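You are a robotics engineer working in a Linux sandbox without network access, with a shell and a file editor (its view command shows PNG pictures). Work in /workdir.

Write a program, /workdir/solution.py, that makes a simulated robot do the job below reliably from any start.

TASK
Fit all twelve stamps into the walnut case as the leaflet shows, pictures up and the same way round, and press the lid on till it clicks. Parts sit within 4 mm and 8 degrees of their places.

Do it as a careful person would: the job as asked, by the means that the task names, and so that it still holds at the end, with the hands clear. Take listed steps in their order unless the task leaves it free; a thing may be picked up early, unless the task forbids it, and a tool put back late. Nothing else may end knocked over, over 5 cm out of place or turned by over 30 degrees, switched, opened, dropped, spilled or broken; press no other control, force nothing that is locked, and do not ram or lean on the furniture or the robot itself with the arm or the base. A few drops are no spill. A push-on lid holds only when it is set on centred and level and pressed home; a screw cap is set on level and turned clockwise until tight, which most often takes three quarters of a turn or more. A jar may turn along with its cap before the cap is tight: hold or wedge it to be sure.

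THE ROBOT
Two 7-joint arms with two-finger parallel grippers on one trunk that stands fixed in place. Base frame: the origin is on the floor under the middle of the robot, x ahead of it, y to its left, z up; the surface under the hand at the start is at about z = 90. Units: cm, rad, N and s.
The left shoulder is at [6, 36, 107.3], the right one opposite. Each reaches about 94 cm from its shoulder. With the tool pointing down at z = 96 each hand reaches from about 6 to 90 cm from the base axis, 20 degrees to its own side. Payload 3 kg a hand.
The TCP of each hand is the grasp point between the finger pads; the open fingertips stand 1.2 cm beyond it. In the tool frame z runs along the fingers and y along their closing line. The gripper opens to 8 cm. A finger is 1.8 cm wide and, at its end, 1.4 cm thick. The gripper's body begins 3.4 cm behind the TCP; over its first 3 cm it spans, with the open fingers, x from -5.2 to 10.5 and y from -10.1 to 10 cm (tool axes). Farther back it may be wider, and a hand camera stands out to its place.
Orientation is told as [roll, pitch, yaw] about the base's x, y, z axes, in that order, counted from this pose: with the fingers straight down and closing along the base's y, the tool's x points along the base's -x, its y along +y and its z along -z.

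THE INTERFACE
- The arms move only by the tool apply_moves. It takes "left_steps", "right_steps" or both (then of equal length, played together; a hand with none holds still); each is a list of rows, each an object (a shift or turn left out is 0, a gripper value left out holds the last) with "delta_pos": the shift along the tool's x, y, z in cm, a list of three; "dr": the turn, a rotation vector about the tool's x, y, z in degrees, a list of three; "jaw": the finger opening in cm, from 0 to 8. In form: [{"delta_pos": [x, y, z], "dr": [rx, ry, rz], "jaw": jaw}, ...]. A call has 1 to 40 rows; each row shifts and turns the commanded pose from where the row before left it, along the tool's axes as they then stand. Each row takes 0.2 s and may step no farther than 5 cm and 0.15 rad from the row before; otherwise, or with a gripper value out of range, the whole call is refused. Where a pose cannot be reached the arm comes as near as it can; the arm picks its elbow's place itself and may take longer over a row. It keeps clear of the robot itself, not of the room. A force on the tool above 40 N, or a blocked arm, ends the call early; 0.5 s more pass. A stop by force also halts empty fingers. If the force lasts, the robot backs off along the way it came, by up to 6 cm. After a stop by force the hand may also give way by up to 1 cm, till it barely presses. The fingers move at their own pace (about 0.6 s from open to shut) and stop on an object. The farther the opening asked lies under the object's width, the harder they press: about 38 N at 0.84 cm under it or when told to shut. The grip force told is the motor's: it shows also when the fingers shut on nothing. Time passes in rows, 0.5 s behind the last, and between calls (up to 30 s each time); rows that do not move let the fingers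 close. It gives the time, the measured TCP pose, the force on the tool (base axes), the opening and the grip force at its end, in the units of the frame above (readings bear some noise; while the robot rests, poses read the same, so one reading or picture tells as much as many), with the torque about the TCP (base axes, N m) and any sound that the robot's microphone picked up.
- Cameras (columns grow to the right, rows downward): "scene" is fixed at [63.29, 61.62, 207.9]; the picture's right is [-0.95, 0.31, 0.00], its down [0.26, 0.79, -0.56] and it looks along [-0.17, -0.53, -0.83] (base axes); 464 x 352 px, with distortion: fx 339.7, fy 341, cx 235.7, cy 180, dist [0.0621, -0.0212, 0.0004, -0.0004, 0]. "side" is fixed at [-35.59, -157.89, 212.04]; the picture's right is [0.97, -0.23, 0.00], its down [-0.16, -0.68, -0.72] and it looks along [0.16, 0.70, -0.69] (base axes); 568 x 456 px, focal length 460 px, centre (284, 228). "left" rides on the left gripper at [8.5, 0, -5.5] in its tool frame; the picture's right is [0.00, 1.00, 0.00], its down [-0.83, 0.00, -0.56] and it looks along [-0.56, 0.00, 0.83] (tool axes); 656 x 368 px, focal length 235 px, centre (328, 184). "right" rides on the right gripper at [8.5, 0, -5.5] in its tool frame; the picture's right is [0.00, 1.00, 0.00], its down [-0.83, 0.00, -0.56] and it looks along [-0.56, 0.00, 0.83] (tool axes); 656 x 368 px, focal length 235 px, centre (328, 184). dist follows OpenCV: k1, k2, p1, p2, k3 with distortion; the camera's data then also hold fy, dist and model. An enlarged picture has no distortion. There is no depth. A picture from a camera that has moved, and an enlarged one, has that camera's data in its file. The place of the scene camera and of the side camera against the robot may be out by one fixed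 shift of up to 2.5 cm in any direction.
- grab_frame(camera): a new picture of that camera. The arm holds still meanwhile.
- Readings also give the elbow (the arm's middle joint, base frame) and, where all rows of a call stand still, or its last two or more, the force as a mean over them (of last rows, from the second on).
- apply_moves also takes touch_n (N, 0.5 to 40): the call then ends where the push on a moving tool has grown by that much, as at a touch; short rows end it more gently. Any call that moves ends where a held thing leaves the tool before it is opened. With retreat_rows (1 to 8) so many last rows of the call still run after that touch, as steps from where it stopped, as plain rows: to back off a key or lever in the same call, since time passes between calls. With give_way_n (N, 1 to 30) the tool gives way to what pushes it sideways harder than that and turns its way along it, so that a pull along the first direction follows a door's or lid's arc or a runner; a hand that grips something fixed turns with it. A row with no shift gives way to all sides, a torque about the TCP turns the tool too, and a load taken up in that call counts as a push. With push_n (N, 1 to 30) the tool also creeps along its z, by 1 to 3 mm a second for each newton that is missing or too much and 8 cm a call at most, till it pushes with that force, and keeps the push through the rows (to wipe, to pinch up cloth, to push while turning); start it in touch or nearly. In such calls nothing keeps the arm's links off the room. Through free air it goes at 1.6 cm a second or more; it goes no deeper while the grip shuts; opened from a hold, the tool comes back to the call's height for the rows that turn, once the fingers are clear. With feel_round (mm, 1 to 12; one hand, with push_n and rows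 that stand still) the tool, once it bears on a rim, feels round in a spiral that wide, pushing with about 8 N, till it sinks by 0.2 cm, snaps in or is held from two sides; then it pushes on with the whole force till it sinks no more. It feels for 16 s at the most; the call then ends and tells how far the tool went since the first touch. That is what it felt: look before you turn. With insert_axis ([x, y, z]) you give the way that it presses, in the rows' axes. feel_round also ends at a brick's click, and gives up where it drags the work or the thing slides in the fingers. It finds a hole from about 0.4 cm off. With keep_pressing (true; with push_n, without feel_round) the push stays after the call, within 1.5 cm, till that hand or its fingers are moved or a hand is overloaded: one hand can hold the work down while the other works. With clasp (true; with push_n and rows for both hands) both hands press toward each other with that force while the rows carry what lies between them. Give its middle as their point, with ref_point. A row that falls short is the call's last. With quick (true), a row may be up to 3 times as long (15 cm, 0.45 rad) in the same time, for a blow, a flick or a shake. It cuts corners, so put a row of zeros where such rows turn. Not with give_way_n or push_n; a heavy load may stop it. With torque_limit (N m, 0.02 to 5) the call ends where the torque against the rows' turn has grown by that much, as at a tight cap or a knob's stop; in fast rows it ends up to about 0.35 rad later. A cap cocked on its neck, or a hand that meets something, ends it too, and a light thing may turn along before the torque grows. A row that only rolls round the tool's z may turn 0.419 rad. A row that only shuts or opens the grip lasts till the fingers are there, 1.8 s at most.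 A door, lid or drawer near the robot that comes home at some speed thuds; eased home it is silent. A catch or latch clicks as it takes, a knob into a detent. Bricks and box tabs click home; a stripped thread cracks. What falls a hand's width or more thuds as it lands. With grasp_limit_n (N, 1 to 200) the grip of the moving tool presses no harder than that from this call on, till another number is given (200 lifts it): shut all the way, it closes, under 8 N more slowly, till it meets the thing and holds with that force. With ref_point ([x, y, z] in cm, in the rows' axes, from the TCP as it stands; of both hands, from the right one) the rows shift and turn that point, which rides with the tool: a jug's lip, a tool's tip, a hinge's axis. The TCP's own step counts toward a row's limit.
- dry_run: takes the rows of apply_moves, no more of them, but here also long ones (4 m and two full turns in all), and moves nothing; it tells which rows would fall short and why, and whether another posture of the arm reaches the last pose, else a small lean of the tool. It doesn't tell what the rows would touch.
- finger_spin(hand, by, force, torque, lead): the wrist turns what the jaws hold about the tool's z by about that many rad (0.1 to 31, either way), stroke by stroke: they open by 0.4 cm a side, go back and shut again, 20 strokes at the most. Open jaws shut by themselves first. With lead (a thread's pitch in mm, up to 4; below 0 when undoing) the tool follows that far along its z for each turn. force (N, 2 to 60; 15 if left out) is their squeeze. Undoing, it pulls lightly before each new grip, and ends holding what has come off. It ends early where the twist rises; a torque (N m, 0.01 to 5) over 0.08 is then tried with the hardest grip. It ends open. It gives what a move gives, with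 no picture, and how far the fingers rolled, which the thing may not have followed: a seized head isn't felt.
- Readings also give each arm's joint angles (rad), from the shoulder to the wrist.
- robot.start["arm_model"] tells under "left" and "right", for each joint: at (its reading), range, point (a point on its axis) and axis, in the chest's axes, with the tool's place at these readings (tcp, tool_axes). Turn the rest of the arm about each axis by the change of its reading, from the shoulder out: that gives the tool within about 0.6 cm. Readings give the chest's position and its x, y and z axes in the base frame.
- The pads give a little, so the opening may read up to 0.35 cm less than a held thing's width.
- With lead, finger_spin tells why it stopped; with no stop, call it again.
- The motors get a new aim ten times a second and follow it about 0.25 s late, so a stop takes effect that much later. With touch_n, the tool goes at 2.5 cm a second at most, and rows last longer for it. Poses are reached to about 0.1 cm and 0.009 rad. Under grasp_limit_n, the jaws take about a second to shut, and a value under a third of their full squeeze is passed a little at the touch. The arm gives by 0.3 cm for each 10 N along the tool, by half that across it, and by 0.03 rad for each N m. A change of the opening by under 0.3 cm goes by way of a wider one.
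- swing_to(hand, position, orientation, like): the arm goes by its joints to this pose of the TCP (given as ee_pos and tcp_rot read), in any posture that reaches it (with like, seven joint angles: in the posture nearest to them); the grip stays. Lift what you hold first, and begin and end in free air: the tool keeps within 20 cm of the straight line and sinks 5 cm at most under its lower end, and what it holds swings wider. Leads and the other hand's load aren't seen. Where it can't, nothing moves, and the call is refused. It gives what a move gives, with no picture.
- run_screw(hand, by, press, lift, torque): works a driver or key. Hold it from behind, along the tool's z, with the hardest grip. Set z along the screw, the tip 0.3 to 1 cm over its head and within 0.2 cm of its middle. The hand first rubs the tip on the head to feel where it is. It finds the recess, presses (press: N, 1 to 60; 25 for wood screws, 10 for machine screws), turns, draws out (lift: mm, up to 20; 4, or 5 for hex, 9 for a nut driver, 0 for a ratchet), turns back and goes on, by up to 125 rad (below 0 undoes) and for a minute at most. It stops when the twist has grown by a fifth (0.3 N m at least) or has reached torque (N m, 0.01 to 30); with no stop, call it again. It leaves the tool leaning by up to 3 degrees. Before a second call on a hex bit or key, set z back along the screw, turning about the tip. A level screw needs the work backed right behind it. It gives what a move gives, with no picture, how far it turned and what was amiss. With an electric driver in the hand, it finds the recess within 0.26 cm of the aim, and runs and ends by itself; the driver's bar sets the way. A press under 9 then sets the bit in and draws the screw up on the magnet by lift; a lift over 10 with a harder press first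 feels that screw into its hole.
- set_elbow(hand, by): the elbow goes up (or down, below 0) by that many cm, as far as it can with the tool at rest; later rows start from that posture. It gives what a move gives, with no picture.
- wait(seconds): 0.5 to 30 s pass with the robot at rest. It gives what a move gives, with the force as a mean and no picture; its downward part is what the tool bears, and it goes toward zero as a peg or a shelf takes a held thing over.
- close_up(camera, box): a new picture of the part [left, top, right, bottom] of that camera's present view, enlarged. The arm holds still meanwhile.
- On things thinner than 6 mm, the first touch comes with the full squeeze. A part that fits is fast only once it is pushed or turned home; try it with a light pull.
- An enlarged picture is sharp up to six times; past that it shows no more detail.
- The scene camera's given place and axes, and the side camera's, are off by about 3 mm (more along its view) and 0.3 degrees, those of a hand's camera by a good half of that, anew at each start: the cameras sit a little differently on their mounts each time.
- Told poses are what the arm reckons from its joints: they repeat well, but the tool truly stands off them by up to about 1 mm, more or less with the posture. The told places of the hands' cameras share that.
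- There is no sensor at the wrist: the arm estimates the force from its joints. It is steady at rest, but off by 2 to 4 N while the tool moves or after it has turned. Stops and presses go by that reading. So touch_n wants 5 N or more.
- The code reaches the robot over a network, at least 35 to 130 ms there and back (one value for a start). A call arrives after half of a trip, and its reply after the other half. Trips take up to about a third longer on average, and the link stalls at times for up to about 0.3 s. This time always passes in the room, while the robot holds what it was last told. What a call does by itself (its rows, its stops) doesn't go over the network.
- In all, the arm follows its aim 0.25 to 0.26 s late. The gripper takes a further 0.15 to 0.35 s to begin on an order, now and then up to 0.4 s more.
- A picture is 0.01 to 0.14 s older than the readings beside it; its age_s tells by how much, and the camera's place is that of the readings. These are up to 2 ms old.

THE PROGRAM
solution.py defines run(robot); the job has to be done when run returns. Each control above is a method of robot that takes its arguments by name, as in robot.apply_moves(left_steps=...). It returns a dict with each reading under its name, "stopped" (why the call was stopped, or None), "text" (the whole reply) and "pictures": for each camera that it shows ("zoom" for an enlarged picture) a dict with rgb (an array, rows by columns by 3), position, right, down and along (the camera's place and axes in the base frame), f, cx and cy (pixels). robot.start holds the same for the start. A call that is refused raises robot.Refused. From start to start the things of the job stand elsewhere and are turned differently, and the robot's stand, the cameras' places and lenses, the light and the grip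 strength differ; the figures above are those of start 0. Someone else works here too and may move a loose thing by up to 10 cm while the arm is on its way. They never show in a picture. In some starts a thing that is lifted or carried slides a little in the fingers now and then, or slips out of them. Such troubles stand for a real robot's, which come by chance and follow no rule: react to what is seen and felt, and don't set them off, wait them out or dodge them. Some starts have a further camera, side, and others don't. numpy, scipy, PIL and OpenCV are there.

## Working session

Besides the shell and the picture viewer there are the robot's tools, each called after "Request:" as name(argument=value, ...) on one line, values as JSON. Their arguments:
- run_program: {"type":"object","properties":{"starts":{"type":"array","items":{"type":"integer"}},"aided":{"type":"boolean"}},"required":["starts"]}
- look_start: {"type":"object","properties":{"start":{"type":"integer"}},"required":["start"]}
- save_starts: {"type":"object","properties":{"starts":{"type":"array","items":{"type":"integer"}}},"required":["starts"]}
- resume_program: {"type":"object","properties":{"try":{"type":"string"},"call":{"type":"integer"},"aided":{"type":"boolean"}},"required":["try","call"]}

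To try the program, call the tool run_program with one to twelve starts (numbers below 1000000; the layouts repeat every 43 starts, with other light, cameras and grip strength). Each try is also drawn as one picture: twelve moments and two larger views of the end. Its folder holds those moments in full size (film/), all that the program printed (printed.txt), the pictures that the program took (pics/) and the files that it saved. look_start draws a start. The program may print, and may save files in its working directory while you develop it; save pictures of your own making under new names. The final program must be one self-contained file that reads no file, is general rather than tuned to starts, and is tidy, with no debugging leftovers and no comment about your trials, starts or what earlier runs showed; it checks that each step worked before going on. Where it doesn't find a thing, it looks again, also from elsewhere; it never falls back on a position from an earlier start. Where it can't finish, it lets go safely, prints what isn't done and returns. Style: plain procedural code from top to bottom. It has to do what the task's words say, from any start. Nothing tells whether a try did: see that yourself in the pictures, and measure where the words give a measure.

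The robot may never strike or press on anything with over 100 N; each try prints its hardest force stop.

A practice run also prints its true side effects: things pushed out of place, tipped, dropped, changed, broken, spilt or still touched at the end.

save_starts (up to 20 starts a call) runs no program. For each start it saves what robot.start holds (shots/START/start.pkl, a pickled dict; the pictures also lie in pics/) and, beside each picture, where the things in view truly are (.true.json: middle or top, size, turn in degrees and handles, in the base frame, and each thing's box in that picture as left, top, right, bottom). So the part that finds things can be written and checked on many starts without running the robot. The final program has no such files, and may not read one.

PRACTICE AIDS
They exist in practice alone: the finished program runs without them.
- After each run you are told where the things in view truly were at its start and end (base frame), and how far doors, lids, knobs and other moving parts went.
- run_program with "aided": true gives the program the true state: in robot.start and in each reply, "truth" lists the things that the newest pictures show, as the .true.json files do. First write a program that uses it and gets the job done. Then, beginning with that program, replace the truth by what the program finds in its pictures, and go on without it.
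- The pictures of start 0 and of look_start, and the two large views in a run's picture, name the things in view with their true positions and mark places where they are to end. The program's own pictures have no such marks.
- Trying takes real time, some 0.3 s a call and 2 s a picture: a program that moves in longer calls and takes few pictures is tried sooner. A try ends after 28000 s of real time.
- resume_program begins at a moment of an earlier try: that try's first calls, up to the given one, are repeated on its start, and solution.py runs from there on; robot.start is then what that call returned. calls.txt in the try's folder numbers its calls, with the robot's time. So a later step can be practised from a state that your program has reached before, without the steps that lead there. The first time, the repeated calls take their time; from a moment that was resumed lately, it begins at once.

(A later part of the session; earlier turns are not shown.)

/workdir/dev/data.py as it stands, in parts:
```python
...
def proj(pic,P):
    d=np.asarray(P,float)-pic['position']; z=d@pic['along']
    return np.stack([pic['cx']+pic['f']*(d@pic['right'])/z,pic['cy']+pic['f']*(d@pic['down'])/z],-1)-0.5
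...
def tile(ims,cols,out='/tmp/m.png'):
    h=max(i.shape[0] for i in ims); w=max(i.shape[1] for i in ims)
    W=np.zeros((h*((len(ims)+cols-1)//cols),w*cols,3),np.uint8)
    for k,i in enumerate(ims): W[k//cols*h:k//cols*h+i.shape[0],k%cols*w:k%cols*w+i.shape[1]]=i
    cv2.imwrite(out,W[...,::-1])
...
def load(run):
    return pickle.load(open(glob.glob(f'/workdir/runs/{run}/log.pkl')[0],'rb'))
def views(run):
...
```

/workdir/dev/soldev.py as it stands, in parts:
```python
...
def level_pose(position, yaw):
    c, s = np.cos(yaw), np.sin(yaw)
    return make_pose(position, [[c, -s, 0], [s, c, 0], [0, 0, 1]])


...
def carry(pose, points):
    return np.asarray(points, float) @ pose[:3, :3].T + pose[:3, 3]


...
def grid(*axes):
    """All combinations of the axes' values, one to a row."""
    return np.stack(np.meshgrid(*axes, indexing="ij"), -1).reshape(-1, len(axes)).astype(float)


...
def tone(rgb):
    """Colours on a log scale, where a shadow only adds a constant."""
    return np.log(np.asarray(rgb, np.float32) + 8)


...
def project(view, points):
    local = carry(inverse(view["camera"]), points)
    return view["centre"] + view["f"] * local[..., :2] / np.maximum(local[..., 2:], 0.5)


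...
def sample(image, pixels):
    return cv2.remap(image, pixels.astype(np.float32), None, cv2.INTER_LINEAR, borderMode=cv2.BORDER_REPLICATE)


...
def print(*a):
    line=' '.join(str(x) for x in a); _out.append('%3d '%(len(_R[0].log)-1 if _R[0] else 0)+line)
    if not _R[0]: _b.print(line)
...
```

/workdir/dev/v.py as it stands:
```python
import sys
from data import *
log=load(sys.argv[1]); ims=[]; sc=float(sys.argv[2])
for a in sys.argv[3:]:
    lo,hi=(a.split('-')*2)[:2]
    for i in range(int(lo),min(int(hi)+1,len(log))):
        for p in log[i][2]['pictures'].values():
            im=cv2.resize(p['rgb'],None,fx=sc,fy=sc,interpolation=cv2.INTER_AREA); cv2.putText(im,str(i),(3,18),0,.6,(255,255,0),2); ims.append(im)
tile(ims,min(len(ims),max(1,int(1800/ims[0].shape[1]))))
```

View /tmp/m.png

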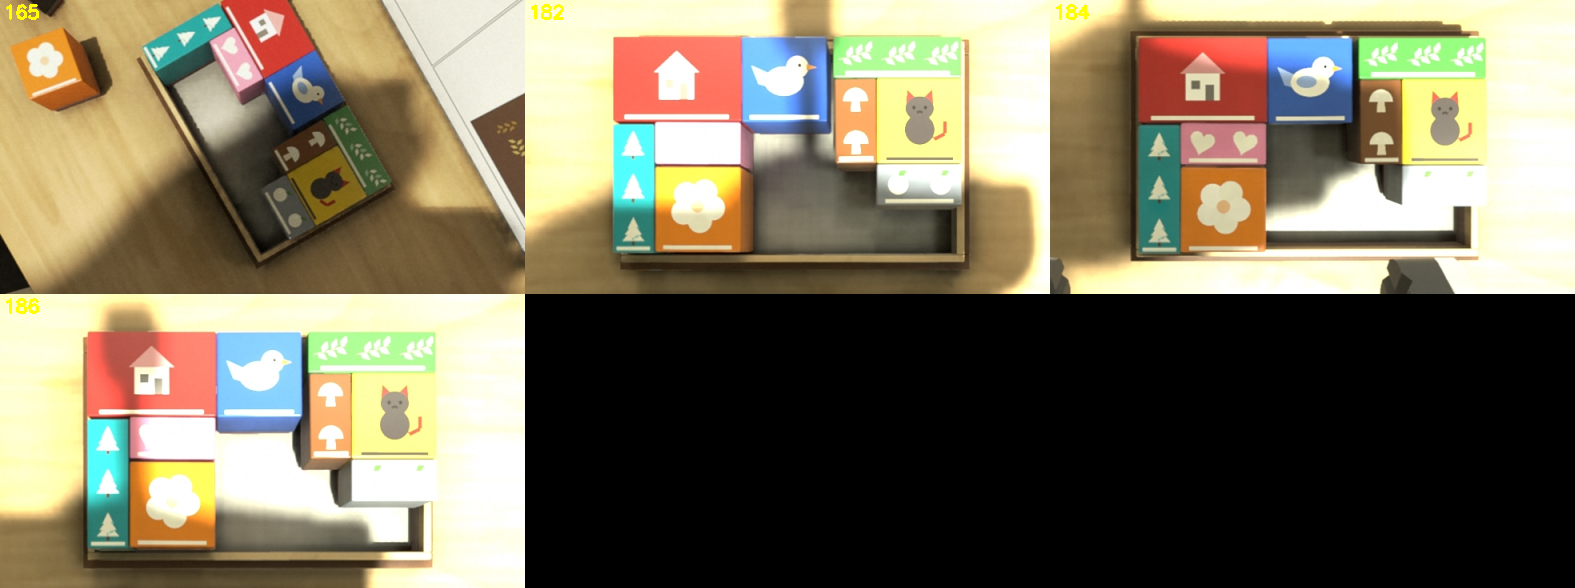

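Request:
save_starts(starts=[43,44,45,46,47,48,49,50,51,52,53,54,55,56,57,58,59,60,61,62])

```text
shots/43: start.pkl, pics/000_scene.true.json, pics/000_right.true.json, pics/000_left.true.json, pics/000_side.true.json
shots/44: start.pkl, pics/000_scene.true.json, pics/000_right.true.json, pics/000_left.true.json, pics/000_side.true.json
shots/45: start.pkl, pics/000_scene.true.json, pics/000_right.true.json, pics/000_left.true.json, pics/000_side.true.json
shots/46: start.pkl, pics/000_scene.true.json, pics/000_right.true.json, pics/000_left.true.json, pics/000_side.true.json
shots/47: start.pkl, pics/000_scene.true.json, pics/000_right.true.json, pics/000_left.true.json, pics/000_side.true.json
shots/48: start.pkl, pics/000_scene.true.json, pics/000_right.true.json, pics/000_left.true.json, pics/000_side.true.json
shots/49: start.pkl, pics/000_scene.true.json, pics/000_right.true.json, pics/000_left.true.json, pics/000_side.true.json
shots/50: start.pkl, pics/000_scene.true.json, pics/000_right.true.json, pics/000_left.true.json, pics/000_side.true.json
shots/51: start.pkl, pics/000_scene.true.json, pics/000_right.true.json, pics/000_left.true.json, pics/000_side.true.json
shots/52: start.pkl, pics/000_scene.true.json, pics/000_right.true.json, pics/000_left.true.json, pics/000_side.true.json
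shots/53: start.pkl, pics/000_scene.true.json, pics/000_right.true.json, pics/000_left.true.json, pics/000_side.true.json
shots/54: start.pkl, pics/000_scene.true.json, pics/000_right.true.json, pics/000_left.true.json, pics/000_side.true.json
shots/55: start.pkl, pics/000_scene.true.json, pics/000_right.true.json, pics/000_left.true.json, pics/000_side.true.json
shots/56: start.pkl, pics/000_scene.true.json, pics/000_right.true.json, pics/000_left.true.json, pics/000_side.true.json
shots/57: start.pkl, pics/000_scene.true.json, pics/000_right.true.json, pics/000_left.true.json, pics/000_side.true.json
shots/58: start.pkl, pics/000_scene.true.json, pics/000_right.true.json, pics/000_left.true.json, pics/000_side.true.json
shots/59: start.pkl, pics/000_scene.true.json, pics/000_right.true.json, pics/000_left.true.json, pics/000_side.true.json
shots/60: start.pkl, pics/000_scene.true.json, pics/000_right.true.json, pics/000_left.true.json, pics/000_side.true.json
shots/61: start.pkl, pics/000_scene.true.json, pics/000_right.true.json, pics/000_left.true.json, pics/000_side.true.json
shots/62: start.pkl, pics/000_scene.true.json, pics/000_right.true.json, pics/000_left.true.json, pics/000_side.true.json
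```

Request:
save_starts(starts=[63,64,65,66,67,68,69,70,71,72,73,86,87,88,89,90,91,92,93,94])

```text
shots/63: start.pkl, pics/000_scene.true.json, pics/000_right.true.json, pics/000_left.true.json, pics/000_side.true.json
shots/64: start.pkl, pics/000_scene.true.json, pics/000_right.true.json, pics/000_left.true.json, pics/000_side.true.json
shots/65: start.pkl, pics/000_scene.true.json, pics/000_right.true.json, pics/000_left.true.json, pics/000_side.true.json
shots/66: start.pkl, pics/000_scene.true.json, pics/000_right.true.json, pics/000_left.true.json, pics/000_side.true.json
shots/67: start.pkl, pics/000_scene.true.json, pics/000_right.true.json, pics/000_left.true.json, pics/000_side.true.json
shots/68: start.pkl, pics/000_scene.true.json, pics/000_right.true.json, pics/000_left.true.json, pics/000_side.true.json
shots/69: start.pkl, pics/000_scene.true.json, pics/000_right.true.json, pics/000_left.true.json, pics/000_side.true.json
shots/70: start.pkl, pics/000_scene.true.json, pics/000_right.true.json, pics/000_left.true.json, pics/000_side.true.json
shots/71: start.pkl, pics/000_scene.true.json, pics/000_right.true.json, pics/000_left.true.json, pics/000_side.true.json
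shots/72: start.pkl, pics/000_scene.true.json, pics/000_right.true.json, pics/000_left.true.json, pics/000_side.true.json
shots/73: start.pkl, pics/000_scene.true.json, pics/000_right.true.json, pics/000_left.true.json, pics/000_side.true.json
shots/86: start.pkl, pics/000_scene.true.json, pics/000_right.true.json, pics/000_left.true.json, pics/000_side.true.json
shots/87: start.pkl, pics/000_scene.true.json, pics/000_right.true.json, pics/000_left.true.json, pics/000_side.true.json
shots/88: start.pkl, pics/000_scene.true.json, pics/000_right.true.json, pics/000_left.true.json, pics/000_side.true.json
shots/89: start.pkl, pics/000_scene.true.json, pics/000_right.true.json, pics/000_left.true.json, pics/000_side.true.json
shots/90: start.pkl, pics/000_scene.true.json, pics/000_right.true.json, pics/000_left.true.json, pics/000_side.true.json
shots/91: start.pkl, pics/000_scene.true.json, pics/000_right.true.json, pics/000_left.true.json, pics/000_side.true.json
shots/92: start.pkl, pics/000_scene.true.json, pics/000_right.true.json, pics/000_left.true.json, pics/000_side.true.json
shots/93: start.pkl, pics/000_scene.true.json, pics/000_right.true.json, pics/000_left.true.json, pics/000_side.true.json
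shots/94: start.pkl, pics/000_scene.true.json, pics/000_right.true.json, pics/000_left.true.json, pics/000_side.true.json
```

Request:
save_starts(starts=[95,96,97,98,99,100,101,102,103,104,105,106,107,108,109,110,111,112,113,114])

```text
shots/95: start.pkl, pics/000_scene.true.json, pics/000_right.true.json, pics/000_left.true.json, pics/000_side.true.json
shots/96: start.pkl, pics/000_scene.true.json, pics/000_right.true.json, pics/000_left.true.json, pics/000_side.true.json
shots/97: start.pkl, pics/000_scene.true.json, pics/000_right.true.json, pics/000_left.true.json, pics/000_side.true.json
shots/98: start.pkl, pics/000_scene.true.json, pics/000_right.true.json, pics/000_left.true.json, pics/000_side.true.json
shots/99: start.pkl, pics/000_scene.true.json, pics/000_right.true.json, pics/000_left.true.json, pics/000_side.true.json
shots/100: start.pkl, pics/000_scene.true.json, pics/000_right.true.json, pics/000_left.true.json, pics/000_side.true.json
shots/101: start.pkl, pics/000_scene.true.json, pics/000_right.true.json, pics/000_left.true.json, pics/000_side.true.json
shots/102: start.pkl, pics/000_scene.true.json, pics/000_right.true.json, pics/000_left.true.json, pics/000_side.true.json
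shots/103: start.pkl, pics/000_scene.true.json, pics/000_right.true.json, pics/000_left.true.json, pics/000_side.true.json
shots/104: start.pkl, pics/000_scene.true.json, pics/000_right.true.json, pics/000_left.true.json, pics/000_side.true.json
shots/105: start.pkl, pics/000_scene.true.json, pics/000_right.true.json, pics/000_left.true.json, pics/000_side.true.json
shots/106: start.pkl, pics/000_scene.true.json, pics/000_right.true.json, pics/000_left.true.json, pics/000_side.true.json
shots/107: start.pkl, pics/000_scene.true.json, pics/000_right.true.json, pics/000_left.true.json, pics/000_side.true.json
shots/108: start.pkl, pics/000_scene.true.json, pics/000_right.true.json, pics/000_left.true.json, pics/000_side.true.json
shots/109: start.pkl, pics/000_scene.true.json, pics/000_right.true.json, pics/000_left.true.json, pics/000_side.true.json
shots/110: start.pkl, pics/000_scene.true.json, pics/000_right.true.json, pics/000_left.true.json, pics/000_side.true.json
shots/111: start.pkl, pics/000_scene.true.json, pics/000_right.true.json, pics/000_left.true.json, pics/000_side.true.json
shots/112: start.pkl, pics/000_scene.true.json, pics/000_right.true.json, pics/000_left.true.json, pics/000_side.true.json
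shots/113: start.pkl, pics/000_scene.true.json, pics/000_right.true.json, pics/000_left.true.json, pics/000_side.true.json
shots/114: start.pkl, pics/000_scene.true.json, pics/000_right.true.json, pics/000_left.true.json, pics/000_side.true.json
```

```bash
cd /workdir/dev && cat > /tmp/a.py <<'E'
from data import *
import os
rows=[]
for s in sorted(int(d) for d in os.listdir('/workdir/shots')):
    st=pickle.load(open(f'/workdir/shots/{s}/start.pkl','rb'))
    for h in ('left','right'):
        p=st['pictures'][h]; im=p['rgb']
        y0=p['position'][1]
        P=np.stack(np.meshgrid(np.arange(56,70,.5),np.arange(y0-15,y0+15,.5),[90]),-1).reshape(-1,3)
        u=proj(p,P).round().astype(int); ok=(u[:,0]>0)&(u[:,0]<655)&(u[:,1]>0)&(u[:,1]<230); c=im[u[ok,1],u[ok,0]]
        g=im.astype('f').mean(2); d1=np.hypot(*np.gradient(g)); d2=np.hypot(*np.gradient(cv2.GaussianBlur(g,(0,0),2)))
        k=d2>np.percentile(d2,99); r=np.percentile((d1/(d2+1e-3))[k],90); sig=2/np.sqrt(max(r*r-1,.01))
        rows.append((s,h,*np.percentile(c,70,axis=0),sig,(im.min(2)>245).mean()))
R=np.array([r[2:] for r in rows]); print(len(rows)); print(np.percentile(R,[0,5,25,50,75,95,100],axis=0))
f=lambda r:'%d%s(%d,%d,%d|%.2f)'%(r[0],r[1][0],*r[2:6])
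print('bright',*[f(r) for r in sorted(rows,key=lambda r:-r[3])[:14]])
print('dark',*[f(r) for r in sorted(rows,key=lambda r:r[3])[:8]])
print('blur',*[f(r) for r in sorted(rows,key=lambda r:-r[5])[:8]])
print(*[f(r) for r in rows if r[0] in (17,28,0)])
E
./p /tmp/a.py; python3 v.py 018_start28 0.55 0 3 9 168 172 188
```

```text
182
[[113.     87.     53.      0.473   0.   ]
 [125.05  103.     69.05    0.495   0.   ]
 [170.25  141.     94.      0.576   0.   ]
 [194.    162.65  104.      0.648   0.   ]
 [209.75  175.    115.      0.724   0.002]
 [234.    204.8   135.95    0.897   0.033]
 [255.    255.    187.      1.051   0.155]]
bright 28l(255,255,187|0.75) 99r(255,249,172|0.58) 5r(253,241,165|0.81) 17r(255,240,160|0.71) 23r(234,215,155|0.69) 25l(242,213,155|0.54) 3r(251,211,133|0.64) 96l(229,210,152|0.67) 70r(247,206,121|0.59) 87r(229,205,140|0.56) 12r(225,201,144|0.57) 24r(232,200,125|0.73) 103r(233,200,124|0.63) 100l(234,199,127|0.52)
dark 107r(121,87,53|0.58) 97r(125,90,55|0.70) 102r(117,91,57|0.63) 19r(119,93,62|0.72) 48l(116,93,58|0.80) 66r(123,97,63|0.66) 8r(122,100,75|0.60) 61r(131,101,67|0.52)
blur 44l(197,174,115|1.05) 17l(181,147,96|1.01) 69r(194,162,113|0.97) 111l(166,138,90|0.97) 21l(187,162,111|0.95) 105r(194,155,100|0.95) 67r(228,194,129|0.95) 49l(196,157,102|0.93)
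0l(194,156,92|0.57) 0r(196,169,102|0.64) 17l(181,147,96|1.01) 17r(255,240,160|0.71) 28l(255,255,187|0.75) 28r(151,118,82|0.82)
```

View /tmp/m.png

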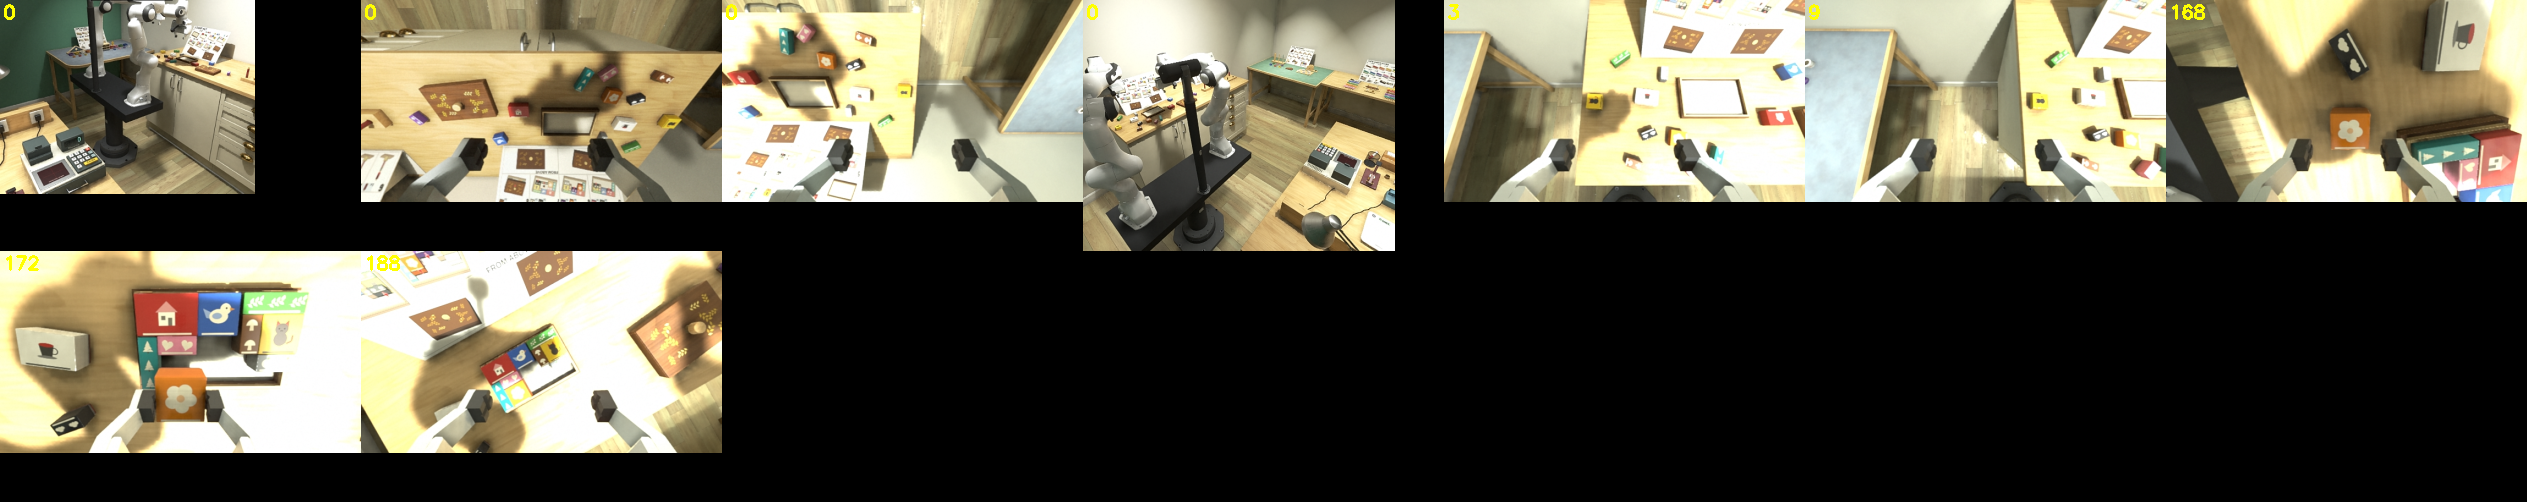

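```bash
cd /workdir/dev; cat >> data.py <<'E'
def drops():
    """the tumbled-stamp dataset: one entry a drop, with (side, wide, close) views"""
    import os
    for run in sorted(glob.glob('/workdir/runs/017_*')):
        run=os.path.basename(run); V={v['call']:v for v in views(run)}; D={}
        for l in open(f'/workdir/runs/{run}/dev.txt'):
            w=l.split()
            if w[1]=='DATA':
                c=int(w[0]); d=D.setdefault(w[2],dict(run=run,name=w[2],place=np.array([float(w[4]),float(w[5]),92]),views=[],call=c))
                d['views'].append((None if w[3]=='None' else float(w[3]),V[c],V[c+1])); d['t']=V[c+1]['truth'][w[2]]
        yield from D.values()
E
cat > /tmp/a.py <<'E'
from data import *
from soldev import *
ims=[]
for i,d in enumerate(drops()):
    v=d['views'][0][2]; t=d['t']; px=project(v,np.array([t['centre']]))[0]; z=v['f']/np.linalg.norm(v['camera'][:3,3]-t['centre']); r=5*z
    M=np.array([[r/75,0,px[0]-r],[0,r/75,px[1]-r]]); im=cv2.warpAffine(v['rgb'].astype('u1'),M,(150,150),flags=cv2.WARP_INVERSE_MAP|cv2.INTER_LINEAR)
    cv2.putText(im,'%d %s %d'%(i,d['name'][:5],t['tilt']),(2,14),0,.5,(0,0,255),2); ims.append(im)
print(t,v['rgb'].shape,v['f'])
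tile(ims,11)
E
./p /tmp/a.py
```

```text
{'name': 'star stamp', 'centre': [71.7, 1.3, 92.7], 'size': [3.9, 1.9, 2.6], 'yaw': -116.0, 'tilt': 63, 'foot_top_z': [90.8, 94.6]} (368, 656, 3) 800.0
```

View /tmp/m.png

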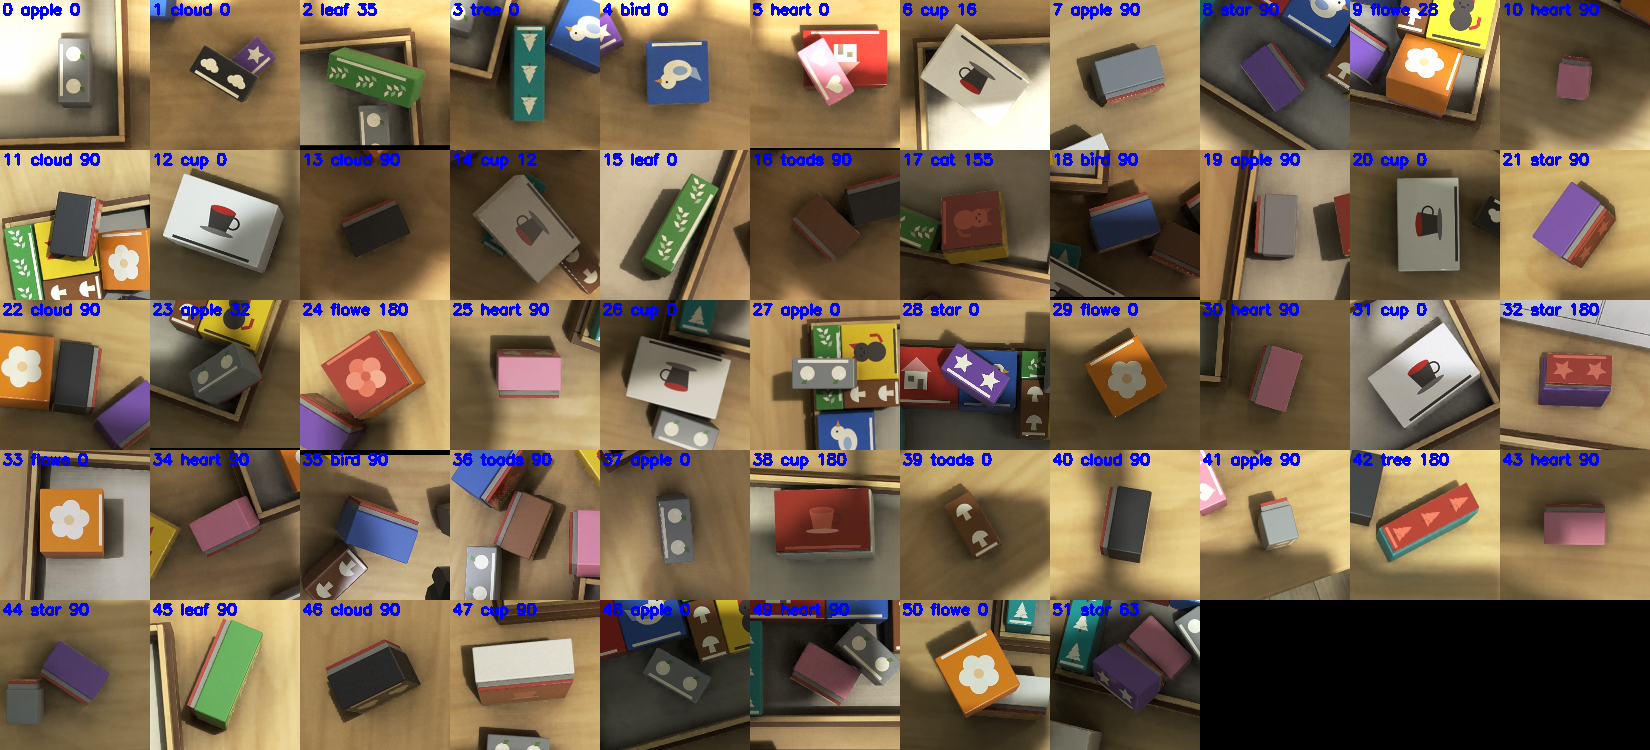

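```bash
cd /workdir/dev && cat > /tmp/a.py <<'E'
from data import *
from soldev import *
D=list(drops())
for d in D:
    for s,a,b in d['views']:
        for v in (a,b): v['rgb']=v['rgb'].astype('u1')
pickle.dump(D,open('/workdir/dev/drops.pkl','wb'))
ims=[]
for i in (45,25,43,47,40,24,38,42):
    d=D[i]; v=d['views'][0][2]; t=d['t']; print(i,t)
    P=level_pose((*t['centre'][:2],t['foot_top_z'][1]),np.radians(t['yaw']))
    X=grid(np.arange(-3.5,3.5,.02),np.arange(-3.5,3.5,.02),[0]).reshape(350,350,3).transpose(1,0,2)[::-1]
    im=sample(v['rgb'],project(v,carry(P,X))); ims.append(im)
    if i in (45,25,47):
        prof=im[:,150:200].mean(1); g=np.linalg.norm(np.gradient(tone(prof),axis=0),axis=1)
        pk=[k for k in range(90,260) if g[k]==g[k-3:k+4].max() and g[k]>.02]
        print([(round(3.48-k*.02,2),prof[k+5].round().tolist()) for k in pk])
tile(ims,4)
E
./p /tmp/a.py
```

```text
45 {'name': 'leaf stamp', 'centre': [66.9, -4.2, 91.0], 'size': [5.9, 1.9, 2.6], 'yaw': 64.0, 'tilt': 90, 'foot_top_z': [90.0, 91.9]}
[(1.46, [164.0, 155.0, 93.0]), (1.28, [120.0, 189.0, 111.0]), (-0.82, [169.0, 170.0, 156.0]), (-1.08, [199.0, 92.0, 77.0]), (-1.3, [86.0, 70.0, 47.0]), (-1.42, [161.0, 133.0, 89.0])]
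25 {'name': 'heart stamp', 'centre': [72.3, 19.0, 91.0], 'size': [3.9, 1.9, 2.6], 'yaw': 92.0, 'tilt': 90, 'foot_top_z': [90.0, 91.9]}
[(1.08, [166.0, 83.0, 71.0]), (0.92, [142.0, 142.0, 132.0]), (0.62, [221.0, 158.0, 175.0]), (-1.42, [104.0, 62.0, 54.0]), (-1.68, [84.0, 50.0, 42.0])]
43 {'name': 'heart stamp', 'centre': [78.6, 29.8, 91.0], 'size': [3.9, 1.9, 2.6], 'yaw': 95.0, 'tilt': 90, 'foot_top_z': [90.0, 91.9]}
47 {'name': 'cup stamp', 'centre': [66.4, 5.6, 92.0], 'size': [5.9, 3.9, 2.6], 'yaw': -91.0, 'tilt': 90, 'foot_top_z': [90.0, 93.9]}
[(1.48, [58.0, 50.0, 36.0]), (1.36, [223.0, 220.0, 205.0]), (-0.74, [139.0, 135.0, 124.0]), (-1.04, [168.0, 73.0, 60.0]), (-1.24, [128.0, 80.0, 53.0]), (-1.38, [131.0, 83.0, 55.0]), (-1.54, [149.0, 94.0, 63.0])]
40 {'name': 'cloud stamp', 'centre': [73.9, -23.7, 91.0], 'size': [3.9, 1.9, 2.6], 'yaw': -13.0, 'tilt': 90, 'foot_top_z': [90.0, 91.9]}
24 {'name': 'flower stamp', 'centre': [71.3, -18.4, 91.3], 'size': [3.9, 3.9, 2.6], 'yaw': 20.0, 'tilt': 180, 'foot_top_z': [90.0, 92.6]}
38 {'name': 'cup stamp', 'centre': [78.0, 2.5, 91.9], 'size': [5.9, 3.9, 2.6], 'yaw': -83.0, 'tilt': 180, 'foot_top_z': [90.6, 93.2]}
42 {'name': 'tree stamp', 'centre': [71.6, -27.9, 91.3], 'size': [1.9, 5.9, 2.6], 'yaw': -153.0, 'tilt': 180, 'foot_top_z': [90.0, 92.6]}
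```

View /tmp/m.png

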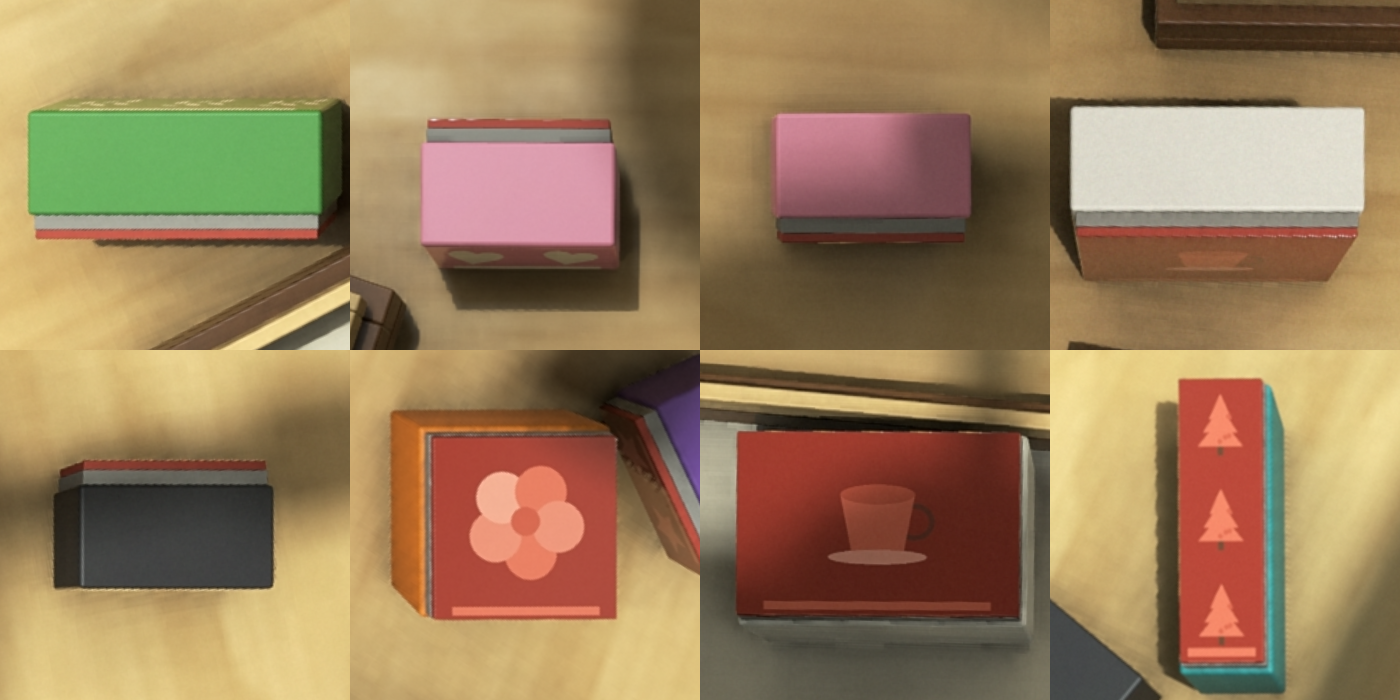

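```bash
cd /workdir/dev; grep -H "STOP" ../runs/01[0-8]_*/dev.txt | sed -E 's/.*runs\/([^/]*)\/dev.txt: */\1 /; s/STOP stopped in//; s/; the commanded.*//; s/the force on the tool changed by as much as was asked/touch/; s/the held thing left the tool/SLIP/' | grep -v "^01[67].*SLIP" | head -50; cat > /tmp/a.py <<'E'
from data import *
import os
for run in sorted(glob.glob('/workdir/runs/01[0-8]_*')):
    run=os.path.basename(run)
    if not os.path.exists(f'/workdir/runs/{run}/dev.txt') or 'left the tool' not in open(f'/workdir/runs/{run}/dev.txt').read(): continue
    log=load(run)
    for i,(n,k,r) in enumerate(log):
        if 'left the tool' in str(r.get('stopped')):
            h='left' if 'left_steps' in k else 'right'; p=log[i-1][2]
            print(run,i,r['stopped'][11:18],len(k[h+'_steps']),p.get(h+'_ee_pos'),r[h+'_ee_pos'],round(r['t']-p.get('t',0),1))
E
./p /tmp/a.py
```

```text
011_start0 159    row 10 (right hand): SLIP
012_start0 40    row 16 (right hand): touch
012_start11 42    row 16 (right hand): touch
012_start2 46    row 16 (right hand): touch
013_start0 203    row 10 (left hand): SLIP
013_start0 242    row 13 (right hand): touch
013_start1 127    row 12 (left hand): SLIP
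013_start1 181    row 11 (left hand): SLIP
013_start1 193    row 8 (left hand): SLIP
013_start1 246    row 10 (left hand): SLIP
013_start1 299    row 12 (right hand): touch
013_start11 237    row 13 (right hand): touch
013_start2 240    row 13 (right hand): touch
013_start29 258    row 13 (right hand): touch
013_start7 262    row 13 (right hand): touch
016_start13 78    row 11 (left hand): touch
016_start13 98    row 10 (left hand): touch
016_start3 87    row 10 (left hand): touch
018_start13 253    row 13 (right hand): touch
018_start18 238    row 14 (right hand): touch
018_start19 233    row 13 (right hand): touch
018_start20 243    row 13 (right hand): touch
018_start22 37    row 8 (right hand): SLIP
018_start22 250    row 13 (right hand): touch
018_start26 249    row 13 (right hand): touch
018_start28 41    row 8 (right hand): SLIP
018_start3 238    row 14 (right hand): touch
018_start30 232    row 13 (right hand): touch
018_start6 64    row 5 (left hand): touch
018_start6 73    row 22 (left hand): SLIP
018_start9 247    row 13 (right hand): touch
011_start0 159 row 10  15 [76.1, -14.38, 93.23] [74.42, -3.51, 98.35] 2.4
013_start0 203 row 10  16 [74.08, 31.64, 93.31] [72.96, 11.97, 98.43] 2.6
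013_start1 127 row 12  31 [74.19, 42.52, 93.11] [75.31, 31.12, 98.09] 2.9
013_start1 181 row 11  14 [67.08, -15.12, 93.12] [70.89, 3.47, 98.12] 2.6
013_start1 193 row 8 ( 11 [68.22, -8.69, 93.27] [70.77, 4.04, 98.4] 2.1
013_start1 246 row 10  22 [93.33, 40.78, 93.48] [83.03, 27.31, 98.78] 2.4
017_start12 277 row 13  13 [76.68, 36.2, 93.21] [73.41, 11.38, 98.14] 3.0
018_start22 37 row 8 ( 11 None [80.91, -11.06, 94.81] 53.0
018_start28 41 row 8 ( 28 [65.7, -35.17, 93.26] [67.26, -31.48, 98.28] 2.1
018_start6 73 row 22  27 [91.03, 43.12, 93.64] [60.93, 12.32, 98.76] 4.9
```

```bash
cd /workdir/dev && ./d 018_start22 | awk '$1>=26 && $1<=52' | cut -c1-150; grep -h " held " ../runs/01[38]_*/dev.txt | python3 -c "
import sys,re,numpy as np
R=np.array([[float(x) for x in re.findall(r'-?\d+\.?\d*',l)][1:] for l in sys.stdin])
big=R[(abs(R[:,12:15]).max(1)>2.5)|(abs(R[:,9:12]).max(1)>.22)|(R[:,0]<.75)]
np.set_printoptions(suppress=True,linewidth=200);print(len(R));print(big[:,[0,8,9,10,11,12,13,14]])"
```

```text
 26 case .99 .34 [-.2 .12 .07 .2 .3 .2] [0 .]
 26 house right cost 3.1 w 3.9 open 5.5 yaw/lean [-83. 20.] at [81.08 -10.81]
 28 track house 1.0 1.0 [.07 .06 -.06]
 30 grip 3.83 3.92
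 30 way [-9. -9.] [9. 9.] [.12 -.12] [.12 -.12]
 32 held 1.0 .89 [-.04 .01 -.08 .1 0 .1] loose 1.0 [-.04 .01 -.08 .3 0 .1]
 32 case .86 .14 [-.05 -.01 .02 .1 -.3 .1] [.01 .01]
 32 miss [-.02 .12 1.11 .2 -.2 .2]
 34 held 1.0 .89 [0 0 0 .1 0 0] loose 1.0 [0 0 0 .3 0 0]
 34 case .8 .12 [-.04 -.01 -.02 .1 .1 -.1] [.01 .01]
 34 miss [.01 -.07 .07 .2 -.2 -.1]
 36 held 1.0 .89 [0 0 0 .1 0 0] loose 1.0 [0 0 0 .2 0 0]
 36 case .77 .12 [0 .02 -.03 0 0 .1] [.01 .01]
 36 miss [.02 .04 -.04 .3 -.2 -.2]
 37 STOP stopped in row 8 (right hand): the held thing left the tool; the commanded pose is now the measured one
 37 MISS [.1 -.13 -.85 .1 -.1 0] ['stopped in row 8 (right hand): the held thing left the tool; the commanded pose is now the measured one']
 37 in .05 [1.0, -1.6, 2.5] 53.0
 38 held .98 .17 [-.3 .12 -.03 0 0 .8] loose 1.0 [-.25 .08 -.27 0 3.7 .2]
 43 track cloud 1.0 1.0 [.09 -.06 0]
 43 askew house [.9 .89 .89] [(np.float64(.95), 80.8, -11.1, 93.4, 6), (np.float64(.95), 80.7, -11.1, 93.6, 13)]
 45 MISS [.2 .02 -.19 -.4 -.4 -.1] []
 46 ASKEW house .98 [80.82 -11.1 93.03] 1 err [-.05 -.08 -.17] true tilt 0
 48 case .72 .32 [.23 -.11 -.08 .2 .1 -.3] [.01 0]
 48 house 1.0 [.01 -.15 1.3] (-.08, .08) free 1.0 [.18 -.5 .4]
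 48 leaf right cost 3.7 w 5.9 open 7.5 yaw/lean [187. 40.] at [83.2 -20.94]
 49 MISS [-.18 -.24 -.09 .2 0 -.3] []
 51 track leaf .99 1.0 [.13 .21 .11]Traceback (most recent call last):
  File "<string>", line 3, in <module>
    R=np.array([[float(x) for x in re.findall(r'-?\d+\.?\d*',l)][1:] for l in sys.stdin])
ValueError: setting an array element with a sequence. The requested array has an inhomogeneous shape after 1 dimensions. The detected shape was (772,) + inhomogeneous part.
```

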